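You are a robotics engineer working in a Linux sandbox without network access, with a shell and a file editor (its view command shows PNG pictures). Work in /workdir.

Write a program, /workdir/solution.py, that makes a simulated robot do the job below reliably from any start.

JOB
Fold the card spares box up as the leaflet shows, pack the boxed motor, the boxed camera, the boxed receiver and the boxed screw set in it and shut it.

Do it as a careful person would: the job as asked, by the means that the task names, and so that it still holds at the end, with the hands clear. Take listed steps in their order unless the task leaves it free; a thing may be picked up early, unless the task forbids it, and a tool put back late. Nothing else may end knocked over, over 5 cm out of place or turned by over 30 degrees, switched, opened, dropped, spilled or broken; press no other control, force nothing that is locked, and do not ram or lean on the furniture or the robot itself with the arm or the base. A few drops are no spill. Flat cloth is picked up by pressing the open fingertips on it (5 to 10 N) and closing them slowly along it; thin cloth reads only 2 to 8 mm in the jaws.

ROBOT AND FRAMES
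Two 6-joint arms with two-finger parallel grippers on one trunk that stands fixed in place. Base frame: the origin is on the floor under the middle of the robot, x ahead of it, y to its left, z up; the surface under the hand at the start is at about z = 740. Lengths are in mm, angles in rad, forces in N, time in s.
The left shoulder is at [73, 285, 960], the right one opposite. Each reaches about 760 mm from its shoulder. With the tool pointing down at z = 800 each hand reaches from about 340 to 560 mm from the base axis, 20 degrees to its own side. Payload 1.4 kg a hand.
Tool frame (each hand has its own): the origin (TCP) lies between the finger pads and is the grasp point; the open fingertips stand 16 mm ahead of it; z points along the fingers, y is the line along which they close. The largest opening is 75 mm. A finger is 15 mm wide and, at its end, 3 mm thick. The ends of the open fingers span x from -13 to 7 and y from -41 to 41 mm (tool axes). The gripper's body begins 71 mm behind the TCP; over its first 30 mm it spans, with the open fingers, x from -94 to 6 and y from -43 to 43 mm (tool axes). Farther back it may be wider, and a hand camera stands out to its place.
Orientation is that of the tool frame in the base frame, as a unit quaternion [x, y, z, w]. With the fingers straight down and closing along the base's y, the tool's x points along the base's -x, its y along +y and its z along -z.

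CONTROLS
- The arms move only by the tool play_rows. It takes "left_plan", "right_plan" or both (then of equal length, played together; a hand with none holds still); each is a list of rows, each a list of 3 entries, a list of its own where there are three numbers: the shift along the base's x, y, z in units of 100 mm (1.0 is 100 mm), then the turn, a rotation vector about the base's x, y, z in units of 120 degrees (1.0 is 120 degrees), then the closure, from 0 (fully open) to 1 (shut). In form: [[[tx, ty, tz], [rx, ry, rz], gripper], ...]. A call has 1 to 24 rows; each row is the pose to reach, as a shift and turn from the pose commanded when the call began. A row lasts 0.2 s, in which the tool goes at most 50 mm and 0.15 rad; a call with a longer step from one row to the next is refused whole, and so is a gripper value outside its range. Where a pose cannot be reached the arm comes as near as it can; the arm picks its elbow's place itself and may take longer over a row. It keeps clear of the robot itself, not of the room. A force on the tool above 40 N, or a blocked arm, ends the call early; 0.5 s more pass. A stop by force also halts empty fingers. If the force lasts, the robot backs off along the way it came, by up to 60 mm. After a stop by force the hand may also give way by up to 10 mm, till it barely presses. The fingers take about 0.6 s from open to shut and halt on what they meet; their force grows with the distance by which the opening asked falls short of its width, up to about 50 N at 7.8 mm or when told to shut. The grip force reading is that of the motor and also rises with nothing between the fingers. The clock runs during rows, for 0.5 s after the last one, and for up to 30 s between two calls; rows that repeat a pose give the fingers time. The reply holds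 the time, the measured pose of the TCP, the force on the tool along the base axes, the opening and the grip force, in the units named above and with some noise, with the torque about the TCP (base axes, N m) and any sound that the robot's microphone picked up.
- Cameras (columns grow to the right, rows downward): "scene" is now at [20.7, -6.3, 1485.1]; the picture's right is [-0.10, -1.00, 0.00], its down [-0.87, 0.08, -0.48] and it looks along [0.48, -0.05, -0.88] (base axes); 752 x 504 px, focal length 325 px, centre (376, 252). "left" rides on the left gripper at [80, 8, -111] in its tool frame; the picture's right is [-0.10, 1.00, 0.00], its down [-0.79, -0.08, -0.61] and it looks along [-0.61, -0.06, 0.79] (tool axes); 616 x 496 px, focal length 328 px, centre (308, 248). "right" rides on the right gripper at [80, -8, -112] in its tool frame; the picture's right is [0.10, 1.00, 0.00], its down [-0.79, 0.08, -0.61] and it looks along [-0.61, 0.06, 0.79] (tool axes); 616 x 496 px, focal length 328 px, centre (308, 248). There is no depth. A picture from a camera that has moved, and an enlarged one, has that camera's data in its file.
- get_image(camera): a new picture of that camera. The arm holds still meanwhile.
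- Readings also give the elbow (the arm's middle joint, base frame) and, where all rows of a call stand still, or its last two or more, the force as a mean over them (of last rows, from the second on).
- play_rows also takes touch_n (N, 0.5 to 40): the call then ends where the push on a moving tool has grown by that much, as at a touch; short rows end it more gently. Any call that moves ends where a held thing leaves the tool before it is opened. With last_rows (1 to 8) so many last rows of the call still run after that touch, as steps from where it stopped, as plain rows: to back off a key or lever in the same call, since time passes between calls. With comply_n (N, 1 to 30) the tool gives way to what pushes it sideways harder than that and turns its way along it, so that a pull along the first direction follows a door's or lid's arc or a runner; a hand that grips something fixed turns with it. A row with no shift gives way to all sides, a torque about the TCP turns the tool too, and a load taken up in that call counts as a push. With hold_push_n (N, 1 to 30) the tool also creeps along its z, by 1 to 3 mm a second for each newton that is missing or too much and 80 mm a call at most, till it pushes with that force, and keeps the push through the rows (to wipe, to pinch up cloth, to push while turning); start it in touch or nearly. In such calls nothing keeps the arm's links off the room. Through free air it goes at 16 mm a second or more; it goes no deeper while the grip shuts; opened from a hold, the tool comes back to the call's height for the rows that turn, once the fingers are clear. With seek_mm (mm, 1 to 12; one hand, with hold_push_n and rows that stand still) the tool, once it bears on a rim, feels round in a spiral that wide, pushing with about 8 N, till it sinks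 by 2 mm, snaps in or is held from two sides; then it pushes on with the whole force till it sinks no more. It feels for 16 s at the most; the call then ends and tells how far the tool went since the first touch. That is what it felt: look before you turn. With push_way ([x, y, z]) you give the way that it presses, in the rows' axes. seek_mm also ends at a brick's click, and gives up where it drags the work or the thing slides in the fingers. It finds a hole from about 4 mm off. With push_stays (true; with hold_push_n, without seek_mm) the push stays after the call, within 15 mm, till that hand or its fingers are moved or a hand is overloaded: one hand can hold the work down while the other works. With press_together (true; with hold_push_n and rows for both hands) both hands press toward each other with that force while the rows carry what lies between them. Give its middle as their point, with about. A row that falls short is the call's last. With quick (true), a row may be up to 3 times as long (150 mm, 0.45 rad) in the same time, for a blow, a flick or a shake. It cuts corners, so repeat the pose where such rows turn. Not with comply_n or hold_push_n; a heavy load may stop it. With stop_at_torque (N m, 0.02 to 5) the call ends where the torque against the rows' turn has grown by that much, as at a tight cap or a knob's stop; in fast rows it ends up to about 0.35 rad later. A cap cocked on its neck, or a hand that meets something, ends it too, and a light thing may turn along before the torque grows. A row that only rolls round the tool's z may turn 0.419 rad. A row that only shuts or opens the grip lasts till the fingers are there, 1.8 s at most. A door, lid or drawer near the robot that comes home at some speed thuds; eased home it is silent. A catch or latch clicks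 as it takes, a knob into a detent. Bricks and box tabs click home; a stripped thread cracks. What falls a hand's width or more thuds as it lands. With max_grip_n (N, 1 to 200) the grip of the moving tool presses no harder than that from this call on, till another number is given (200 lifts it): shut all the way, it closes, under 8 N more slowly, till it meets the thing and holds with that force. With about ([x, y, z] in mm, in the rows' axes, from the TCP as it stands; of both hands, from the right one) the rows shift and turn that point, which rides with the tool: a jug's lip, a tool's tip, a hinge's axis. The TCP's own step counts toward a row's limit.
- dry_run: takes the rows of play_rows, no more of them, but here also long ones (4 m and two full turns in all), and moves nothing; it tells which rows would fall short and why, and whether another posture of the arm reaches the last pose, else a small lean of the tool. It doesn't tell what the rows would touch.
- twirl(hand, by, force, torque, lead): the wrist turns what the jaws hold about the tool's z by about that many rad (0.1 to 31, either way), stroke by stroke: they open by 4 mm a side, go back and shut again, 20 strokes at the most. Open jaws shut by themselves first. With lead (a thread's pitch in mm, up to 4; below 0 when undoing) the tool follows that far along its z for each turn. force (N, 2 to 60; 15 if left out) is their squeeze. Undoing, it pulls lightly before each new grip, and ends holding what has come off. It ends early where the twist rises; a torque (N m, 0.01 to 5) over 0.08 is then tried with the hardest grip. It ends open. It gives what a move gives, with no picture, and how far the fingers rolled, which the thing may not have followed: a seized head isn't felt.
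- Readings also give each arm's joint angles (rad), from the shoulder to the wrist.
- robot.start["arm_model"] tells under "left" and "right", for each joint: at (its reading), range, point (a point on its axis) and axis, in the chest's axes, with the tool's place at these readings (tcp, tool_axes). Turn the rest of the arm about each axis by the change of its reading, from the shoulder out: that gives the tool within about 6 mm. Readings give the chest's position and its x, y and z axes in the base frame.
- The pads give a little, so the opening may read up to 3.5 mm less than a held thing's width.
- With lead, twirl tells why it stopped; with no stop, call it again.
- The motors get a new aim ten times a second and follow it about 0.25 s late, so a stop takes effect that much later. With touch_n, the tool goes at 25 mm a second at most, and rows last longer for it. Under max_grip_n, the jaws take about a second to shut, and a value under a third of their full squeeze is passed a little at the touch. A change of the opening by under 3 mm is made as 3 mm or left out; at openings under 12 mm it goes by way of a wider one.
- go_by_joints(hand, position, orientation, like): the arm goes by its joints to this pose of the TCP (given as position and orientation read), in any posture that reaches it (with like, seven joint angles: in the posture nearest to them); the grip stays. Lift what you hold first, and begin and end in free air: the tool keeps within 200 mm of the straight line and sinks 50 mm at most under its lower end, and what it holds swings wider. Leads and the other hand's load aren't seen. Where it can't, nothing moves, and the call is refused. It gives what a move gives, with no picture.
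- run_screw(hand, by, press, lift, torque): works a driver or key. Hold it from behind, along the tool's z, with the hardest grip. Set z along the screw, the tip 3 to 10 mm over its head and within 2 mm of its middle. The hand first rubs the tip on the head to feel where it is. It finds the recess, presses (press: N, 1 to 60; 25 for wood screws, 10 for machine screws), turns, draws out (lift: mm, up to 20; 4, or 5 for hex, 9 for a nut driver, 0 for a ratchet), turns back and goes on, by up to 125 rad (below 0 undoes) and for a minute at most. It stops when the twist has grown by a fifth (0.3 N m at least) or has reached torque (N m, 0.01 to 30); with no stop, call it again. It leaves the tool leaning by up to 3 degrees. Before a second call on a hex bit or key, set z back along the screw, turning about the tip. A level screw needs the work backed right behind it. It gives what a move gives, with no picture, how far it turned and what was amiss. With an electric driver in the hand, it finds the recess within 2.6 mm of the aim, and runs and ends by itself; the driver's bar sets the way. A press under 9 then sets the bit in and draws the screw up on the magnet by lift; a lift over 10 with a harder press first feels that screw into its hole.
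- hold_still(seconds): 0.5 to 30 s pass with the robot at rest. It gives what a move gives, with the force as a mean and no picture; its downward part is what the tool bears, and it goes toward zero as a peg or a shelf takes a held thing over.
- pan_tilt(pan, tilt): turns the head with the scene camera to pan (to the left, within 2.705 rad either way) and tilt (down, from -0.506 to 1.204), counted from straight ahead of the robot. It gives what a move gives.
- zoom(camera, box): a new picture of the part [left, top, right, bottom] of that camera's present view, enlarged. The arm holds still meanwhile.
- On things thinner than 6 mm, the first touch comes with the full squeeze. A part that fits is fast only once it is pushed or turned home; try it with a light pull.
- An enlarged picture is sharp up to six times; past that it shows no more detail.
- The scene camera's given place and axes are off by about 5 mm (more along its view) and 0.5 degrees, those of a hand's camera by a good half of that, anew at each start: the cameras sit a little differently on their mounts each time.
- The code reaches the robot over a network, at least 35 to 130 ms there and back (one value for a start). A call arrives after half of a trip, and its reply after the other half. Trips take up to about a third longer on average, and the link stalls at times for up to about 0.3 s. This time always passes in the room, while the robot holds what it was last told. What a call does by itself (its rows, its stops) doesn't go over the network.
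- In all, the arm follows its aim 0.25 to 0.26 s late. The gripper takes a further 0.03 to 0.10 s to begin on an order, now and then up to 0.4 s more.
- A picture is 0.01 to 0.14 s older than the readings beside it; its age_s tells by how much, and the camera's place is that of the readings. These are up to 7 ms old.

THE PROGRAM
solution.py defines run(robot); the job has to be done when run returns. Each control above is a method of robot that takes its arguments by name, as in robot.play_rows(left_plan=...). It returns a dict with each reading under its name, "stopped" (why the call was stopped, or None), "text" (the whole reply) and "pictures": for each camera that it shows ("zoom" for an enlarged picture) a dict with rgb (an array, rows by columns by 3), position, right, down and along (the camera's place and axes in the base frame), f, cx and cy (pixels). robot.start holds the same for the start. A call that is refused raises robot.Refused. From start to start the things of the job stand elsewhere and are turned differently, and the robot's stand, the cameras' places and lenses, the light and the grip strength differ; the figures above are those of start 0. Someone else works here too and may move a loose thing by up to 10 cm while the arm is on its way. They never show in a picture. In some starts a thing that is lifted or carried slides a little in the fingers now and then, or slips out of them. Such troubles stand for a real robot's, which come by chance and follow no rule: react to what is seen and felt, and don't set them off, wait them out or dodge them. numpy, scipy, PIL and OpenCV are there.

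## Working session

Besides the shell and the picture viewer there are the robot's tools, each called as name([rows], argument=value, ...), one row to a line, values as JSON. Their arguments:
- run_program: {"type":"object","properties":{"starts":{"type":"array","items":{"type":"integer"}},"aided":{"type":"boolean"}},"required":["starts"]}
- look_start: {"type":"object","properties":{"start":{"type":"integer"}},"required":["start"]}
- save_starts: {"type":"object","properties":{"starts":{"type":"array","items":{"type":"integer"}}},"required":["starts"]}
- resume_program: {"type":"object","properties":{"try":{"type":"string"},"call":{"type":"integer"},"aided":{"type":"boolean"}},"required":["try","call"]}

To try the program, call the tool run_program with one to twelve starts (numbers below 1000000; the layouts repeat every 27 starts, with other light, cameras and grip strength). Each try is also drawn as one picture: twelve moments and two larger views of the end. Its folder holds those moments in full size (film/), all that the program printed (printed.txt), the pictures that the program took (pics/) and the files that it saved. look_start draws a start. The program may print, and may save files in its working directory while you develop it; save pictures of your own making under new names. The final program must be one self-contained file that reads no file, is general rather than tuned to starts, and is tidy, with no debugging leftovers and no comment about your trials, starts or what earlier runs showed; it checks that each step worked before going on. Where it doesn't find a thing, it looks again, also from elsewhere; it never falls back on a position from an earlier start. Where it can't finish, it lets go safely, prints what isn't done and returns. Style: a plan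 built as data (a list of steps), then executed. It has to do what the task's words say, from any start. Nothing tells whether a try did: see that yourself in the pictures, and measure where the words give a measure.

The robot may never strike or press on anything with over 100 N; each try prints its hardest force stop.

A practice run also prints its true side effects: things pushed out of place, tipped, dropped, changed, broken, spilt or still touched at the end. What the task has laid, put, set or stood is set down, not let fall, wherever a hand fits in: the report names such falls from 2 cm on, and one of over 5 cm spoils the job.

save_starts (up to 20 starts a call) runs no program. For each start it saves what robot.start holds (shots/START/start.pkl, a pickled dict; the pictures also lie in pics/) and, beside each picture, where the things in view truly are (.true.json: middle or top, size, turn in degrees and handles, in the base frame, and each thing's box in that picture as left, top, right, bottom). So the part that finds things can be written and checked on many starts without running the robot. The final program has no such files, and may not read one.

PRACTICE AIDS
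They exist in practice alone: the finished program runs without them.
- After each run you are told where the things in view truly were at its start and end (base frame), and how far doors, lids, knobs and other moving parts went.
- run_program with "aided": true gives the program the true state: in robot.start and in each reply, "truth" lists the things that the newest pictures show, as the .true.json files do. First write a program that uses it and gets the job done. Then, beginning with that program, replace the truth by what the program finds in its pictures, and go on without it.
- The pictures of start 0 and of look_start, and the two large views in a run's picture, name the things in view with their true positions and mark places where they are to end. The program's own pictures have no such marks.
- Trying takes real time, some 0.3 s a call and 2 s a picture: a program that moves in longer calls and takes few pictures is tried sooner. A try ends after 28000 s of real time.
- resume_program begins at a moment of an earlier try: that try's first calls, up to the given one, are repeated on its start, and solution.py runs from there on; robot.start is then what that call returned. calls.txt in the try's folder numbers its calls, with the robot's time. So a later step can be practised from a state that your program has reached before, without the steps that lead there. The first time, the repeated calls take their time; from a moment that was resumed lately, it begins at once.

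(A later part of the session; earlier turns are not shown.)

```bash
cd /workdir && cat src/10_math.py src/20_arm.py src/25_box.py
```

```text
import re
from collections import namedtuple

import cv2
import numpy as np
from scipy.ndimage import map_coordinates
from scipy.optimize import least_squares
from scipy.spatial.transform import Rotation

# ---------------------------------------------------------------- geometry

X, Y, Z = np.eye(3)
rad, deg = np.radians, np.degrees
TABLE = 740.0


class Failed(Exception):
    """A step could not be done."""


class Stopped(Failed):
    """The robot ended a move early."""


def vec(*values):
    return np.array(values, float)


def norm(v):
    return float(np.linalg.norm(v))


def unit(v):
    return np.asarray(v, float) / max(norm(v), 1e-9)


def expm(v):
    return cv2.Rodrigues(np.asarray(v, float))[0]


def logm(R):
    return Rotation.from_matrix(R).as_rotvec()


def rx(a):
    return expm(X * a)


def ry(a):
    return expm(Y * a)


def rz(a):
    return expm(Z * a)


def frame(z, x):
    """Tool orientation with the fingers along z and the camera side toward x."""
    z = unit(z)
    x = unit(np.asarray(x, float) - z * np.dot(x, z))
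    return np.column_stack([x, np.cross(z, x), z])


DOWN = frame(-Z, -X)


# ---------------------------------------------------------------- arms

HANDS = ("left", "right")
SIDE = {"left": 1.0, "right": -1.0}
OTHER = {"left": "right", "right": "left"}
JOINT_LOW = vec(-2.583, -1.536, 0.42, -1.536, 0.035, -2.059)
JOINT_HIGH = vec(3.019, 2.059, 3.054, 1.536, 3.107, 2.059)
TOOL_AT_ZERO = np.array([[0.0, 0, 1], [0, 1, 0], [-1, 0, 0]])
WRIST_TO_TCP = vec(44, 0, 166.3)
TCP_TO_TIP = vec(0, 0, 16)
FULL_OPENING = 75.0
JOINT_GIVE = 1e-3 / vec(80, 80, 80, 12, 12, 10)
MOST_GIVE = 122.0
WRIST_FLEX = vec(0, 0, 0, 0.11, 0.11, 0)
NO_PUSH = np.zeros(3)


def chain(hand, q):
    """TCP position and orientation, and each joint's point and axis."""
    s = -SIDE[hand]
    base = vec(60, 300 * SIDE[hand], 960)
    R0 = rz(s * q[0])
    R1 = R0 @ ry(q[1])
    R2 = R1 @ ry(q[2] - np.pi / 2)
    R3 = R2 @ ry(q[3])
    R4 = R3 @ rz(-s * (q[4] - np.pi / 2))
    R = R4 @ rx(s * q[5]) @ TOOL_AT_ZERO
    shoulder = base + 20 * R0[:, 0]
    elbow = shoulder + 264 * R1[:, 2]
    forearm = elbow + R2 @ vec(245, 0, 60)
    wrist = forearm + 74 * R3[:, 0]
    points = np.array([base, shoulder, elbow, forearm, wrist, wrist])
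    axes = np.array([s * Z, R0[:, 1], R0[:, 1], R0[:, 1], -s * R3[:, 2], s * R4[:, 0]])
    return wrist + R @ WRIST_TO_TCP, R, points, axes


def inverse(hand, p, R):
    """Joint angles for a TCP pose; beyond reach the elbow comes out straight."""
    s = -SIDE[hand]
    w = p - R @ WRIST_TO_TCP - vec(60, 300 * SIDE[hand], 960)
    yaw = np.arctan2(w[1], w[0])
    M = rz(-yaw) @ R @ TOOL_AT_ZERO.T
    pitch, swing = np.arctan2(-M[2, 0], M[0, 0]), np.arcsin(np.clip(M[1, 0], -1, 1))
    M = rz(-swing) @ ry(-pitch) @ M
    out, up = np.hypot(w[0], w[1]) - 20 - 74 * np.cos(pitch), w[2] + 74 * np.sin(pitch)
    a, b, d = 264.0, np.hypot(245, 60), np.hypot(out, up)
    q1 = np.arctan2(out, up) - np.arccos(np.clip((a * a + d * d - b * b) / (2 * a * d), -1, 1))
    q2 = np.pi - np.arccos(np.clip((a * a + b * b - d * d) / (2 * a * b), -1, 1)) + np.arctan2(60, 245)
    return vec(s * yaw, q1, q2, pitch - q1 - q2 + np.pi / 2, np.pi / 2 - s * swing,
               s * np.arctan2(M[2, 1], M[1, 1]))


def slack(q):
    """How far the nearest joint is from its end, in rad."""
    return float(np.minimum(q - JOINT_LOW, JOINT_HIGH - q).min())


class Arm:
    """One arm: where its fingertips truly are, and how its joints trail their aim.

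    error holds joint offsets (6), base turn (3) and shift (3), camera turn (3)
    and shift (3), and the wrist's droop under its own weight.
    """

    ERROR_MEAN = np.r_[np.zeros(18), rad(0.55)]
    ERROR_SPREAD = np.r_[rad([0.2, 0.5, 0.6, 5, 3, 3]), rad([0.7, 0.7, 1.0]), 25, 15, 6,
                         rad([0.3] * 3), 2.5, 2.5, 3, rad(0.15)]

    def __init__(self, hand, start):
        self.hand = hand
        self.base = vec(60, 300 * SIDE[hand], 900)
        self.error = self.ERROR_MEAN.copy()
        self.read(start)
        p, R = chain(hand, self.q)[:2]
        self.aim = (p, R)
        self.goal, self.strained, self.push = self.q.copy(), self.q.copy(), NO_PUSH
        self.opening = float(start[hand + "_width"])
        self.way, self.astray = np.zeros(6), False
        self.band = rad([0.35, 1.6, 0.85, 0.9, 0.9, 0.9])
        self.bias = np.zeros(6)
        lens = Camera.of(start["pictures"][hand])
        self.mount = (R.T @ (lens.p - p), R.T @ lens.R)

    def read(self, reply):
        q = np.delete(np.array(reply[self.hand + "_joint angles"], float), 2)
        p, _, points, axes = chain(self.hand, q)
        jacobian = np.cross(axes, p - points).T
        miss = np.array(reply[self.hand + "_position"]) - p
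        self.q = q + jacobian.T @ np.linalg.solve(jacobian @ jacobian.T + 1e4 * np.eye(3), miss)
        self.width, self.grip = float(reply[self.hand + "_width"]), float(reply[self.hand + "_finger_force"])
        self.force = np.array(reply[self.hand + "_force"], float)

    def offsets(self, q, error):
        _, R, points, axes = chain(self.hand, q)
        hand_mass = points[4] + 59 * R[:, 2]
        link_mass = (points[3] + points[4]) / 2
        droop = np.zeros(6)
        droop[3] = np.cross(hand_mass - points[3] + 0.45 * (link_mass - points[3]), -Z) @ axes[3]
        droop[4] = np.cross(hand_mass - points[4], -Z) @ axes[4]
        return error[:6] + error[18] * 0.00981 * droop

    def pose(self, q=None, error=None):
        """True pose of the point midway between the fingertips."""
        q = self.q + WRIST_FLEX * (self.q - self.strained) if q is None else q
        error = self.error if error is None else error
        p, R = chain(self.hand, q + self.offsets(q, error))[:2]
        lean = expm(error[6:9])
        return self.base + lean @ (p + R @ TCP_TO_TIP - self.base) + error[9:12], lean @ R

    def joints(self, tip, R):
        """Joint readings at which the fingertips truly have this pose."""
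        lean = expm(self.error[6:9]).T
        p = self.base + lean @ (tip - R @ TCP_TO_TIP - self.error[9:12] - self.base)
        q = inverse(self.hand, p, lean @ R)
        return q - self.offsets(q, self.error)

    def lens(self, q=None, error=None):
        """True pose of the hand camera."""
        error = self.error if error is None else error
        tip, R = self.pose(q, error)
        return tip + R @ (self.mount[0] + error[15:18] - TCP_TO_TIP), R @ expm(error[12:15]) @ self.mount[1]

    def lead(self, q, push):
        """The aim that draws the joints to q against their friction, the fingertips pushing with that force."""
        self.goal, self.push = q, push
        p, R, points, axes = chain(self.hand, q)
        levers = np.cross(axes, p + R @ TCP_TO_TIP - points)
        give = JOINT_GIVE * (1 + WRIST_FLEX) * (levers @ push)
        q = q + give * MOST_GIVE / max(MOST_GIVE, norm(give @ levers))
        self.way = np.clip(self.way + (q - self.strained) / rad(0.12), -1, 1)
        self.strained = q
        aim = np.clip(q + self.way * self.band + self.bias, JOINT_LOW - 0.05 * np.eye(6)[2] + 0.02, JOINT_HIGH - 0.02)
        return chain(self.hand, aim)[:2]

    def row(self, p, R, opening):
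        """The row that takes the aim to this pose."""
        return [((p - self.aim[0]) / 100).tolist(), (logm(R @ self.aim[1].T) / rad(120)).tolist(),
                float(np.clip(1 - opening / FULL_OPENING, 0, 1))]

    def halt(self):
        """A call was stopped, and the robot has taken the measured pose for its aim."""
        self.aim, self.way, self.push = chain(self.hand, self.q)[:2], np.zeros(6), NO_PUSH
        self.goal = self.strained = self.q.copy()
        self.astray = True

    def learn(self):
        """After a move through free air, adapt to what each joint fell short by."""
        short = np.clip(self.goal - self.q, -rad(1), rad(1)) * (np.abs(self.way) > 0.99)
        self.band = np.clip(self.band + 0.2 * short * self.way, rad(0.1), rad(2.5))
        self.bias += 0.15 * short


class Rig:
    """Both arms and the cameras, in true coordinates."""

    def __init__(self, robot):
        self.robot = robot
        self.arm = {hand: Arm(hand, robot.start) for hand in HANDS}
        self.scene = Camera.of(robot.start["pictures"]["scene"])
        self.heard = []

    def note(self, reply):
        for arm in self.arm.values():
            arm.read(reply)
        self.heard += re.findall(r"\w+", reply.get("heard") or "")
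        return reply

    def send(self, rows, **options):
        """Play rows of (joint angles, opening, push) for one or both hands."""
        aims = {hand: [(*self.arm[hand].lead(q, push), opening, push) for q, opening, push in rows[hand]]
                for hand in rows}
        last = {hand: (*self.arm[hand].aim, self.arm[hand].opening, NO_PUSH) for hand in rows}
        aims = subdivide(last, aims, 49.0, 0.148)
        played, total, misses = 0, len(next(iter(aims.values()))), 0
        while played < total:
            count = min(24, total - played)
            plans = {hand + "_plan": [self.arm[hand].row(*aim[:3]) for aim in aims[hand][played:played + count]]
                     for hand in rows}
            reply = self.note(self.robot.play_rows(**plans, **options))
            short = re.search(r"(\w+) hand out of reach.*?row (\d+)", reply["text"])
            played += int(short.group(2)) if short else count
            for hand in rows:
                *self.arm[hand].aim, self.arm[hand].opening = aims[hand][played - 1][:3]
            if short:
                self.arm[short.group(1)].astray, misses = True, misses + 1
            if reply["stopped"] or misses > 8:
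                for arm in self.arm.values():
                    arm.halt()
                raise Stopped(reply["stopped"] or "a pose was out of reach")

    def wait(self, seconds):
        self.note(self.robot.hold_still(seconds=seconds))

    def recover_aim(self, hand):
        """Rows count from the robot's aim; where that is in doubt, set it outright."""
        arm = self.arm[hand]
        try:
            self.note(self.robot.go_by_joints(hand=hand, position=arm.aim[0].tolist(), like=np.insert(arm.q, 2, 0).tolist(),
                                              orientation=Rotation.from_matrix(arm.aim[1]).as_quat().tolist()))
            arm.astray = False
        except self.robot.Refused:
            pass

    def goal(self, hand):
        arm = self.arm[hand]
        return (*arm.pose(arm.goal), arm.opening, arm.push)

    def move(self, paths, speed=150.0, rest=0, **options):
        """Lead the fingertips through (point, orientation, opening, push); None keeps the value before."""
        dense = subdivide({hand: self.goal(hand) for hand in paths}, paths, speed * 0.2, min(0.11, speed / 500))
        rows = {hand: [(self.arm[hand].joints(p, R), *more) for p, R, *more in dense[hand]] for hand in paths}
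        self.send({hand: r + r[-1:] * rest for hand, r in rows.items()}, **options)

    def travel(self, goals, speed=200.0):
        """Go straight to poses in free air, turning each wrist the way its joints allow."""
        paths = {}
        for hand, (p, R, opening, *_) in goals.items():
            arm = self.arm[hand]
            p0, q0, q1 = self.goal(hand)[0], arm.goal, arm.joints(p, R)
            paths[hand] = [(p0 + t * (p - p0), arm.pose(q0 + t * (q1 - q0))[1], opening)
                           for t in (0.2, 0.4, 0.6, 0.8, 0.94, 0.985, 1)]
        self.move(paths, speed)
        for hand, (p, *_) in goals.items():
            if not self.arm[hand].astray:
                self.arm[hand].learn()
            elif p[2] > TABLE + 150:
                self.recover_aim(hand)

    def make_up(self, hand, most):
        """The push that should take the fingertips the rest of the way to their goal; at most so much more."""
        arm = self.arm[hand]
        p, R, points, axes = chain(hand, arm.goal)
        levers = np.cross(axes, p + R @ TCP_TO_TIP - points)
        more = 0.7 * np.linalg.solve(levers.T @ (JOINT_GIVE[:, None] * levers), self.goal(hand)[0] - arm.pose()[0])
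        return arm.push + more * min(1.0, most / max(norm(more), 1e-9))

    def look(self, hand):
        """A picture of a hand camera, with that camera's true pose."""
        picture = self.robot.get_image(camera=hand)["pictures"][hand]
        return Camera.of(picture).placed(*self.arm[hand].lens())

    def overview(self, points):
        """An enlarged picture of the scene camera that holds these points."""
        height, width = self.scene.rgb.shape[:2]
        pixels = self.scene.project(np.asarray(points, float))
        size = vec(width, height)
        half = size * min(0.5, max(np.max(np.ptp(pixels, axis=0) / size) / 2, 1 / 12))
        middle = np.clip((pixels.min(0) + pixels.max(0)) / 2, half, size - half)
        box = [int(round(v)) for v in np.r_[middle - half, middle + half]]
        picture = self.robot.zoom(camera="scene", box=box)["pictures"]["zoom"]
        return Camera.of(picture).placed(self.scene.p, self.scene.R)


def subdivide(start, paths, shift, turn):
    """Fill in equally long lists of poses so that no step exceeds shift and turn."""
    dense = {hand: [] for hand in paths}
    for poses in zip(*paths.values()):
        end = {hand: tuple(old if new is None else new for new, old in zip((*pose, NO_PUSH), start[hand]))
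               for hand, pose in zip(paths, poses)}
        steps = {hand: (end[hand][0] - start[hand][0], logm(end[hand][1] @ start[hand][1].T),
                        end[hand][3] - start[hand][3]) for hand in paths}
        count = max(1, *(int(np.ceil(max(norm(d) / shift, norm(w) / turn, norm(f) / shift)))
                         for d, w, f in steps.values()))
        for hand, (d, w, f) in steps.items():
            p, R, opening, push = start[hand]
            dense[hand] += [(p + t * d, expm(t * w) @ R, opening + t * (end[hand][2] - opening), push + t * f)
                            for t in np.arange(1, count + 1) / count]
        start = end
    return dense




# ---------------------------------------------------------------- the box
# Box coordinates: u from the front wall toward the lid, v to the left, w up from the table.

CARD = 3.0
HINGE_LEVEL = 1.5


def both_halves(half):
    return half + [(u, -v) for u, v in half[::-1]]


# Panel: (panel that it hangs on, middle of its crease, way out from the crease, outline when flat).
PANELS = {
    "base": (None, (0, 0), (1, 0), both_halves([(76.5, 96.5), (-76.5, 96.5)])),
    "front wall": ("base", (-76.5, 0), (-1, 0), both_halves([(-76.5, 98.3), (-121.7, 98.3)])),
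    "wall top": ("front wall", (-121.7, 0), (-1, 0), both_halves([(-121.7, 94.4), (-128.6, 94.4)])),
    "inner wall": ("wall top", (-128.6, 0), (-1, 0), both_halves(
        [(-128.6, 94.1), (-172.4, 91.4), (-172.4, 71), (-175.4, 69.5), (-175.4, 37.5), (-172.4, 36)])),
    "back wall": ("base", (76.5, 0), (1, 0), both_halves([(122.7, 97.2), (76.5, 97.2)])),
    "lid": ("back wall", (122.7, 0), (1, 0), both_halves([(265.3, 93.2), (122.7, 93.2)])),
    "tuck": ("lid", (265.3, 0), (1, 0), both_halves([(303, 76.3), (265.3, 87.6)])),
}
for _hand, _s in SIDE.items():
    for _name, _parent, (_u, _v), (_du, _dv), _outline in [
        ("side", "base", (0, 96.5), (0, 1), [(73.3, 96.5), (73.3, 142.1), (-73.3, 142.1), (-73.3, 96.5)]),
        ("front ear", _hand + " side", (-73.3, 120), (-1, 0),
         [(-73.3, 100.2), (-73.3, 140.3), (-112.5, 140.3), (-132.7, 130.3), (-132.7, 100.2)]),
        ("back ear", _hand + " side", (73.3, 120), (1, 0),
         [(126.2, 100.2), (126.2, 130.3), (106.5, 140.3), (73.3, 140.3), (73.3, 100.2)]),
        ("wing", "lid", (207, 91.5), (0, 1), [(260, 91.5), (245, 129.8), (169.3, 129.8), (152, 120.8), (139, 111),
                                             (130, 100), (127.5, 91.5)]),
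    ]:
        PANELS[_hand + " " + _name] = (_parent, (_u, _s * _v), (_du, _s * _dv),
                                      [(u, _s * v) for u, v in _outline][::int(_s)])


class Box:
    """Where the box lies, and by how many degrees each crease is folded."""

    def __init__(self, middle, heading, folds=None, pitch=0.0):
        self.middle, self.heading, self.pitch = np.array(middle, float), heading, pitch
        self.folds = dict(folds or dict.fromkeys(PANELS, 0.0))
        self.R = rz(heading)

    def folded(self, panel, angle):
        return Box(self.middle, self.heading, {**self.folds, panel: angle}, self.pitch)

    def moved(self, middle, heading):
        return Box(middle, heading, self.folds, self.pitch)

    def pitched(self, angle):
        """The box tipped forward over the foot of its front wall."""
        return Box(self.middle, self.heading, self.folds, angle)

    def placing(self, panel):
        """Turn and shift that take a panel's flat coordinates to where it is."""
        parent, crease, out, _ = PANELS[panel]
        if parent is None:
            R, foot = self.R @ ry(-rad(self.pitch)), vec(-78, 0, 0)
            return R, vec(*self.middle, TABLE) + self.R @ foot - R @ foot
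        R, p = self.placing(parent)
        turn, pivot = expm(np.cross(vec(*out, 0), Z) * rad(self.folds[panel])), vec(*crease, HINGE_LEVEL)
        return R @ turn, p + R @ (pivot - turn @ pivot)

    def at(self, u, v, w, panel="base"):
        R, p = self.placing(panel)
        return p + R @ vec(u, v, w)

    def crease(self, panel):
        """A panel's own frame: its crease's middle, the way out, the crease's axis, and its inner face's normal."""
        R, p = self.placing(panel)
        out = vec(*PANELS[panel][2], 0)
        return p + R @ vec(*PANELS[panel][1], HINGE_LEVEL), R @ out, R @ np.cross(out, Z), R[:, 2]

    def pinch(self, panel, along, radius, skew, side):
        """Pose of fingers that hold a panel by its faces; skew leans the hand along the crease."""
        middle, out, axis, _ = self.crease(panel)
        return middle + along * axis + radius * out, frame(-np.cos(rad(skew)) * out - np.sin(rad(skew)) * axis, side * axis)



class Tray:
    """The square tray that holds the parts."""

    HALF, FLOOR, RIM = 100.0, 4.0, 10.0

    def __init__(self, middle, heading):
        self.middle, self.heading = np.array(middle, float), heading

    def at(self, u, v, w):
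        return vec(*self.middle, TABLE) + rz(self.heading) @ vec(u, v, w)

    def gap(self, point):
        """How far a point is from the tray, seen from above."""
        return norm(np.maximum(np.abs(rz(-self.heading) @ (point - self.at(0, 0, 0)))[:2] - self.HALF, 0))

    def left_rim(self):
        return max(self.at(u, v, 0)[1] for u in (-self.HALF, self.HALF) for v in (-self.HALF, self.HALF))
```

```bash
cd /workdir && cat src/50_fold.py
```

```text
# ---------------------------------------------------------------- basic moves

SAFE_HEIGHT = TABLE + 120
FINGER_EDGE = 6.0


def contact(point, R, offset, opening, push=NO_PUSH):
    """The pose that brings the spot at offset (tool axes, from between the fingertips) to point."""
    return point - R @ np.array(offset, float), R, opening, np.array(push, float)


def lifted(pose, height):
    return pose[0] + height * Z, pose[1], pose[2]


def drawn_back(pose, distance):
    return pose[0] - distance * pose[1][:, 2], pose[1], pose[2]


def pushing(pose, push):
    return pose[0], pose[1], pose[2], np.array(push, float)


def reaching_lean(arm, point):
    """By how many degrees a hand has to lean toward its shoulder to reach so far."""
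    return float(np.clip((norm((arm.base - point)[:2]) - 440) / 5.2, 0, 45))


def standing(arm, point, side=None, lean=0.0, camera=None):
    """Fingers down, the hand leaning by lean degrees toward side, and toward its shoulder as far as the reach asks.

    The camera faces the shoulder, or as nearly the given way as the wrist allows.
    """
    home = (arm.base - point) * vec(1, 1, 0)
    slope = np.tan(rad(lean)) * unit(home if side is None else side)
    slope = slope + unit(home) * max(0.0, np.tan(rad(reaching_lean(arm, point))) - slope @ unit(home))
    turn = 0.0 if camera is None else np.arctan2(np.cross(home, camera)[2], home @ camera)
    return frame(-Z - slope, rz(np.clip(turn, -rad(98), rad(98))) @ home)


def approach(rig, goals, height=SAFE_HEIGHT):
    """Go up, across, and down to poses in free air."""
    rig.move({hand: [lifted(rig.goal(hand), max(0.0, height - rig.goal(hand)[0][2]))] for hand in goals}, 120)
    rig.travel({hand: lifted(pose, max(0.0, height - pose[0][2])) for hand, pose in goals.items()})
    rig.travel(goals)


def press_down(rig, poses, force):
    approach(rig, {hand: lifted(pose, 20) for hand, pose in poses.items()})
    rig.move({hand: [pose] + [pushing(lifted(pose, -3), -share * force * Z) for share in np.linspace(0, 1, 8)]
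              for hand, pose in poses.items()}, 30)


def let_up(rig, hands, height=30.0):
    poses = {hand: rig.goal(hand) for hand in hands}
    rig.move({hand: [pose[:3], lifted(pose, height)] for hand, pose in poses.items()}, 50)


def check_grip(rig, hand, thing, least=1.0, most=6.0):
    if not least <= rig.arm[hand].width <= most:
        raise Failed("the %s hand did not get hold of the %s" % (hand, thing))


def hold_pose(box, hand, u, v, lean=22.0, turn=0.0):
    """Both open fingertips on the card, one behind the other, the hand leaning to its own side."""
    s = SIDE[hand]
    R = box.R @ rz(s * rad(turn)) @ rx(-s * rad(lean)) @ frame(-Z, s * Y)
    return contact(box.at(u, v, CARD), R, (FINGER_EDGE, 0, 0), FULL_OPENING)


def turned_about(pose, pivot, turn):
    return pivot + expm(turn) @ (pose[0] - pivot), expm(turn) @ pose[1], *pose[2:]


# ---------------------------------------------------------------- folding

def lay_blank(work):
    """Take the flat blank between two fingertips, by its side edges, and slide it to its place."""
    rig, way = work.rig, way_to(work.box, *work.place("flat"))

    def merit(u):
        spot = way[0].at(u, -142, 0)
        return min(work.tray.gap(spot), 32) - 0.1 * abs(spot[0] - 400)

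    along = max(range(-60, 61, 15), key=merit)

    def fingers(*stages):
        """Each stage is the blank's place, the tips' gap to its edges, their height, their squeeze and their press."""
        paths = {}
        for hand, s in SIDE.items():
            lean = 1.3 * max(reaching_lean(rig.arm[hand], box.at(along, 150 * s, 0)) for box in way)
            R = ry(-rad(lean)) @ rx(s * rad(4)) @ frame(-Z, -X)
            paths[hand] = [contact(box.at(along, s * (145 + gap), height), box.R @ R, (FINGER_EDGE * min(1, lean / 5), 0, 0), 0.0,
                                   box.R @ vec(0, -s * squeeze, -down)) for box, gap, height, squeeze, down in stages]
        return paths

    approach(rig, {hand: poses[0][:3] for hand, poses in fingers((way[0], 10, 15, 0, 0)).items()})
    rig.move(fingers((way[0], 10, -2, 0, 0), (way[0], 10, -2, 0, 2), (way[0], 0, -2, 1.5, 2), (way[0], 0, -2, 5, 2)), 25, rest=1)
    work.see("edges")
    rig.move(fingers(*[(box, 0, 3, 5, 0) for box in way]), 45, rest=2)
    work.see("there")
    rig.move(fingers((way[-1], 0, 0, 4, 0.5), (way[-1], 0, 0, 0, 0.5), (way[-1], 5, 2, 0, 0), (way[-1], 6, 45, 0, 0)), 40)
    work.box = way[-1]


def prise_sides(work):
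    """Get the left fingers under the left side, then bend both sides far enough that they stay off the table."""
    rig, box = work.rig, work.box
    first, second = (FINGER_EDGE, -39, 0), (FINGER_EDGE, 39, 0)

    def fingers(point, offset, lean, yaw=0, roll=0, push=(0, 0, 0)):
        R = box.R @ rz(rad(yaw)) @ ry(rad(roll)) @ rx(-rad(lean)) @ frame(-Z, -Y)
        return contact(box.at(*point), R, offset, FULL_OPENING, box.R @ vec(*push))

    press_down(rig, {"right": hold_pose(box, "right", 27, -115, 26)}, 24)
    approach(rig, {"left": fingers((60, 150, 15), first, -10, -8)})
    push = (0, -6, 0)
    rig.move({"left": [
        fingers((60, 149, 0), first, -10, -8),
        fingers((60, 149, 0), first, -10, -8, 0, (0, 0, -2)),
        fingers((60, 142, 0), first, -10, -8, 0, (0, -2, -2)),
        fingers((60, 142, 0), first, -10, -8, 0, (0, -6, -2)),
        fingers((60, 142, 21), first, -10, -8, 0, push),
        fingers((60, 142, 21), first, -10, -8, -12, push),
        fingers((60, 142, 21), first, -10, 0, -12, push),
        fingers((-18, 142, 5), second, -10, 5, -12, push),
        fingers((-18, 141, 22), (FINGER_EDGE, 39, -17), 0, 5, 0, (0, -4, 0)),
        fingers((-18, 141, 22), (FINGER_EDGE, 39, -17), 25, 0, 0, (0, -3, 0))]}, 20)

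    def arc(angle, force):
        a = rad(angle)
        point = (60, -96.5 + 238.6 * np.cos(a), 238.6 * np.sin(a))
        return fingers(point, (FINGER_EDGE, -39, -min(30, 2 * angle + 8)), np.interp(angle, (6, 18, 30, 68), (25, 35, 35, 15)),
                       -0.25 * (angle - 6), 0, (0, -force * np.sin(a) - np.interp(angle, (6, 20), (2, 0.5)), force * np.cos(a)))

    rig.move({"left": [arc(a, min(1.4, a / 15)) for a in (6, 12, 20, 30, 40, 50, 62)]}, 80, rest=2)
    rig.move({"left": [arc(a, max(0, a - 35) / 25) for a in (56, 50, 42, 30, 18)]}, 80)
    rig.move({"left": [drawn_back(rig.goal("left"), 60)]})

    def raised(tilt, slope, radius, opening):
        a, b = rad(tilt), rad(slope)
        tip = box.at(20, -96.5 + 193 * np.cos(a) + radius * np.cos(b), HINGE_LEVEL + 193 * np.sin(a) + radius * np.sin(b))
        return tip, box.folded("left side", slope).pinch("left side", 0, 0, -28, -1)[1], opening

    rig.travel({"left": raised(15, 32, 75, 60.0)})
    rig.move({"left": [raised(15, 32, 20, 60.0)]}, 60)
    rig.move({"left": [raised(15, 32, 20, 0.0)]}, rest=4)
    check_grip(rig, "left", "left side")
    let_up(rig, ["right"], 60)
    park(rig, ["right"])
    rig.move({"left": [raised(tilt, slope, 20, 0.0) for tilt, slope in ((15, 38), (8, 45), (0, 55))]}, 60)
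    work.box = box.folded("left side", 55).folded("right side", 18)
    work.see("laid")


def swing(work, hand, panel, grip, angles, down=3.0):
    """Turn a pinched panel about its crease through these angles."""
    steps = np.concatenate([np.linspace(a, b, 2 + int(abs(b - a) / 10)) for a, b in zip(angles, angles[1:])])
    work.rig.move({hand: [(*work.box.folded(panel, a).pinch(panel, *grip), 0.0, -down * Z) for a in steps]}, 60, rest=2)


def take_hold(work, hand, panel, grip, angle, opening=30.0):
    rig = work.rig
    pose = (*work.box.folded(panel, angle).pinch(panel, *grip), opening)
    approach(rig, {hand: drawn_back(pose, 45)})
    rig.move({hand: [pose]}, 50)
    rig.move({hand: [(*pose[:2], 0.0)]}, rest=4)
    check_grip(rig, hand, panel)


def scoop(work, hand, panel, grip, width, slope=40.0):
    """Pinch a panel that stands only a little off the table: the lower finger goes under, then the upper one shuts."""
    rig, box = work.rig, work.box
    along, _, skew, side = grip
    edge = box.pinch(panel, along, width, skew, side)[0] - 2.5 * Z
    _, out, _, normal = box.folded(panel, slope).crease(panel)
    R = box.folded(panel, slope).pinch(panel, *grip)[1]
    depth = min(width - grip[1], (edge[2] - TABLE - 3) / out[2])
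    lower, away = edge - depth * out, unit(out * vec(1, 1, 0))

    def jaws(back, opening):
        return lower + back * away + opening / 2 * normal, R, opening

    approach(rig, {hand: jaws(depth + 14, 34.0)})
    rig.move({hand: [jaws(0, 34.0), jaws(0, 11.0)]}, 25, rest=3)
    grip = (along, width - depth, skew, side)
    rig.move({hand: [(*box.folded(panel, slope).pinch(panel, *grip), 0.0)]}, 20, rest=3)
    check_grip(rig, hand, panel)
    work.box = box.folded(panel, slope)
    return grip


def withdraw(rig, hand, poses, speed=80):
    """Lead an opened hand away; card that springs after the fingers can end the first attempt."""
    try:
        rig.move({hand: poses}, speed)
    except Stopped as stop:
        if "left the tool" not in str(stop):
            raise
        rig.move({hand: poses[-1:]}, speed)


def let_go(work, hand, opening=30.0, distance=50.0):
    rig = work.rig
    pose = (*rig.goal(hand)[:2], opening)
    rig.move({hand: [rig.goal(hand)[:3]]})
    withdraw(rig, hand, [pose] * 3 + [drawn_back(pose, distance), lifted(drawn_back(pose, distance), 45)])


def way_to(box, middle, heading):
    return [box.moved(box.middle + t * (middle - box.middle), box.heading + t * (heading - box.heading))
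            for t in np.linspace(0, 1, 5)]


def fold_side(work, panel, grip, place):
    """Card springs back by nearly half, so bend the side far over, twice; then carry the box on by it."""
    angle = work.box.folds[panel]
    if panel == "left side" and min(angle, work.box.folds["right side"]) < 10:
        prise_sides(work)
    elif angle < 40:
        grip = scoop(work, "left", panel, grip, 45.6)
    else:
        take_hold(work, "left", panel, grip, angle)
        work.box = work.box.folded(panel, angle)
    for angles in ((work.box.folds[panel], 147), (147, 100, 147)):
        swing(work, "left", panel, grip, angles)
        work.rig.wait(10)
    swing(work, "left", panel, grip, (147, 85), 1.0)
    carry_by_side(work, panel, grip, place)


def carry_by_side(work, panel, grip, place):
    way = way_to(work.box.folded(panel, 85), *work.place(place))
    work.rig.move({"left": [(*box.pinch(panel, *grip), 0.0) for box in way]}, 50, rest=1)
    work.box = way[-1]
    let_go(work, "left", 36.0)


def set_back(work, panel, grip, place):
    take_hold(work, "left", panel, grip, work.box.folds[panel])
    carry_by_side(work, panel, grip, place)


def leading_spot(R, normal, depth, opening=0.0):
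    """The spot of the fingers, up to depth from their tips, that meets a face first which they push along normal."""
    corners = np.array([(x, y * (opening / 2 + 3 + 0.12 * z), -z) for z in (0, depth) for x in (6, -6 - 0.93 * z)
                        for y in (-1, 1)], float)
    lead = corners @ R.T @ normal
    weight = np.exp((lead - lead.max()) / 2.5)
    spot = weight @ corners / weight.sum()
    return spot + R.T @ normal * (lead.max() - spot @ R.T @ normal)


def fold_ear(work, hand, end):
    rig, box, s = work.rig, work.box, SIDE[hand]
    panel = "%s %s ear" % (hand, end)
    spot = box.at(108, -22 * s, CARD) if end == "back" else box.at(25, -40 * s, CARD)
    holder = standing(rig.arm[OTHER[hand]], spot, box.R @ (-s * Y), 24)
    press_down(rig, {OTHER[hand]: contact(spot, holder, (0, 0, 0), 0.0)}, 12 if end == "back" else 14)
    facing = 1.0 if panel == "left front ear" else -1.0

    def pose(angle, force, gap=0.0):
        middle, out, axis, normal = box.folded(panel, angle).crease(panel)
        camera = facing * box.folded(panel, min(angle, 100)).crease(panel)[1]
        side = box.R @ vec(np.interp(angle, (10, 70), (0.85, 0.15)) if end == "front" else 0.15, s, 0)
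        if facing > 0:
            side = -box.folded(panel, min(angle, 120)).crease(panel)[3] * vec(1, 1, 0)
        R = standing(rig.arm[hand], middle + 40 * out, side, 25, camera)
        height = np.interp(angle, (0, 50, 100), (9, 14, 28))
        lead = R @ leading_spot(R, normal, 42 - height) @ normal
        tip = middle + np.interp(angle, (60, 110), (43, 39)) * out - (CARD / 2 + gap + lead) * normal
        return tip + axis * (TABLE + height - tip[2]) / axis[2], R, 0.0, force * normal

    start = min(box.folds[panel], 60)
    approach(rig, {hand: pose(start, 0, 10)[:3]})
    rig.move({hand: [pose(a, 0.8 + a / 150) for a in np.linspace(start, 50, 5)]}, 40)
    rig.move({hand: [pose(a, 0.8 + a / 150) for a in np.linspace(50, 145, 9)]}, 60, rest=3)
    work.see(panel)
    rig.move({hand: [pose(a, f, gap) for a, f, gap in ((120, 1.5, 0), (95, 0.5, 0), (70, 0, 6))]}, 80)
    let_up(rig, HANDS, 60)
    work.box = work.box.folded(panel, 72)


def rolled(box, front, top, inner):
    return box.folded("front wall", front).folded("wall top", top).folded("inner wall", inner)


def raise_front(work):
    """Tip the box by its right side, put a finger under the front flap, and push the flap up and over."""
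    rig, box = work.rig, work.box
    grip, angle = (15, 26, 10, 1), box.folds["right side"]

    def pin(folds, spot, depth, lean, push):
        R = box.R @ rx(-rad(lean)) @ frame(-Z, -Y)
        point = rolled(box, *folds).at(*spot, 0, "inner wall")
        edge = (FINGER_EDGE * np.cos(rad(min(sum(folds), 90))), (3 + 0.12 * depth) * min(1, sum(folds) / 45), -depth)
        return contact(point, R, edge * vec(1, np.sign(R[:, 1] @ box.R[:, 0]), 1), 0.0, box.R @ vec(*push))

    take_hold(work, "right", "right side", grip, angle)
    held = rig.goal("right")
    rig.move({"right": [turned_about(held, box.at(270, 0, 0), box.R[:, 1] * rad(8))]}, 40)
    under = pin((11, 4, 4), (-155, 83), 14, 38, (0, 0, 0))
    approach(rig, {"left": (under[0] + box.R @ vec(0, 45, 8), *under[1:])})
    rig.move({"left": [under]}, 40)
    work.see("under")
    rig.move({"right": [turned_about(held, box.at(270, 0, 0), box.R[:, 1] * rad(2))]}, 30)
    let_go(work, "right")
    box = box.moved(box.middle - box.R[:2, :2] @ vec(4, 6), box.heading)
    work.see("rests")
    hold = hold_pose(box, "right", 10, -25, 27, 10)
    approach(rig, {"right": lifted(hold, 30)})
    rig.move({"right": [lifted(hold, 12)] + [pushing(hold, -20 * share * Z) for share in np.linspace(0, 1, 8)],
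              "left": [under] + [pushing(under, box.R @ vec(0, -4, 2) * share) for share in np.linspace(0.3, 1, 8)]}, 30)
    work.see("held")
    rig.move({"left": [pin((20, 8, 8), (-155, 92.5), 18, 38, (1.5, -4, 5)),
                       pin((35, 10, 10), (-158, 92.5), 24, 38, (3.5, -3, 4))]}, 40)
    work.see("35")
    rig.move({"left": [pin((50, 10, 10), (-162, 92.5), 26, 38, (5, -1.5, 2.5)),
                       pin((70, 10, 10), (-162, 72), 0, 35, (5.5, 0, 0))]}, 40)
    work.see("70")
    rig.move({"left": [pin((88, 15, 15), (-162, 70), 0, 30, (8, 0, -3)),
                       pin((90, 30, 30), (-162, 70), 0, 25, (7, 0, -9))]}, 40, rest=3)
    work.see("over")
    rig.move({"left": [pin((75, 35, 35), (-162, 70), 0, 25, (3, 0, -5)), pin((45, 20, 20), (-162, 70), 0, 25, (0, 0, 0)),
                       pin((30, 20, 20), (-175, 80), 0, 25, (0, 0, 0))]}, 60)
    let_up(rig, HANDS, 60)
    work.box = rolled(box, 45, 20, 20)


def straighten_sides(work):
    """Push both sides upright from outside."""
    rig, box = work.rig, work.box

    def finger(hand, angle, force):
        s, panel = SIDE[hand], hand + " side"
        point = box.folded(panel, angle).at(-10, 130 * s, 0, panel)
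        R = standing(rig.arm[hand], point, box.R @ (s * Y), 30)
        normal = box.folded(panel, angle).crease(panel)[3]
        return contact(point, R, leading_spot(R, normal, 10), 0.0, force * normal)

    approach(rig, {hand: finger(hand, 55, 0)[:3] for hand in HANDS})
    rig.move({hand: [finger(hand, 80, 1), finger(hand, 95, 3)] for hand in HANDS}, 25, rest=12)
    work.see("upright")
    rig.move({hand: [finger(hand, 62, 0)] for hand in HANDS}, 30)
    let_up(rig, HANDS, 60)
    work.box = box.folded("left side", 85).folded("right side", 85)


def roll_front(work):
    """Push the inner wall over with one finger, squeeze it against the front wall, and press its tabs into the slots."""
    rig, box = work.rig, work.box

    def finger(folds, opening, push, gap=0.0):
        total = sum(folds)
        R = box.R @ ry(rad(np.interp(total, (55, 100), (7, -4)))) @ rx(-rad(33)) @ frame(-Z, Y)
        far = np.sign(R[:, 1] @ box.R[:, 0])
        edge = np.interp(total, (60, 90), (1, 0))
        spot = (FINGER_EDGE, far * (opening / 2 + np.interp(total, (60, 90, 170, 190), (4.5, 3, 3, 0))), -13 * edge)
        point = rolled(box, *folds).at(-163 - 9.4 * edge, 25, -gap, "inner wall")
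        return contact(point, R, spot, opening, box.R @ vec(push[0], 0, push[1]))

    start = [box.folds[panel] for panel in ("front wall", "wall top", "inner wall")]
    press_down(rig, {"right": hold_pose(box, "right", 45, -50, 30, 5)}, 20)
    approach(rig, {"left": finger(start, 4, (0, 0), 12)[:3]})
    rig.move({"left": [finger(start, 4, (0, 0)), finger((70, 2, 1), 24, (1, 0)), finger((88, 5, 3), 50, (2.5, 0)),
                       finger((91, 14, 8), 50, (6, -2))]}, 40, rest=1)
    work.see("113")
    rig.move({"left": [finger((91, 35, 9), 50, (4.2, -4.2)), finger((90, 55, 12), 50, (2.4, -5.6))]}, 30, rest=1)
    work.see("157")
    rig.move({"left": [finger((90, 70, 20), 50, (0.5, -7)), finger((90, 78, 35), 48, (-1, -6.5))]}, 30, rest=1)
    work.see("203")
    rig.move({"left": [finger((90, 82, 50), 37, (-1, -5.5)), finger((90, 82, 65), 29, (-1, -4.5))]}, 25, rest=1)
    work.see("237")

    def clamp(u, lean, opening, down, twist=0.0):
        return box.at(u, 24, 17), box.R @ ry(rad(lean)) @ rx(-rad(33)) @ frame(-Z, Y), opening, box.R @ vec(-twist, 0, -down)

    rig.move({"left": [clamp(-68, -2, 31.0, 1)]}, 25)
    rig.move({"left": [clamp(-68, -2, 0.0, 0)]}, rest=3)
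    rig.move({"left": [clamp(-75, -2, 0.0, 0)]}, 25, rest=1)
    work.see("shut")
    let_up(rig, ["right"], 60)
    park(rig, ["right"])
    work.see("alone")
    rig.move({"left": [clamp(-75, 1, 0.0, 8, 2), clamp(-75, 7, 0.0, 13, 6), clamp(-75, 14, 0.0, 16, 9)]}, 20, rest=3)
    work.see("leant")
    free = lifted(clamp(-75, 8, 36.0, 0), 5)
    withdraw(rig, "left", [clamp(-75, 12, 0.0, 8, 5), clamp(-75, 9, 0.0, 2, 1), (*free[:2], 0.0), free, free, free, drawn_back(free, 50)])
    work.box = rolled(box, 90, 90, 90)
```

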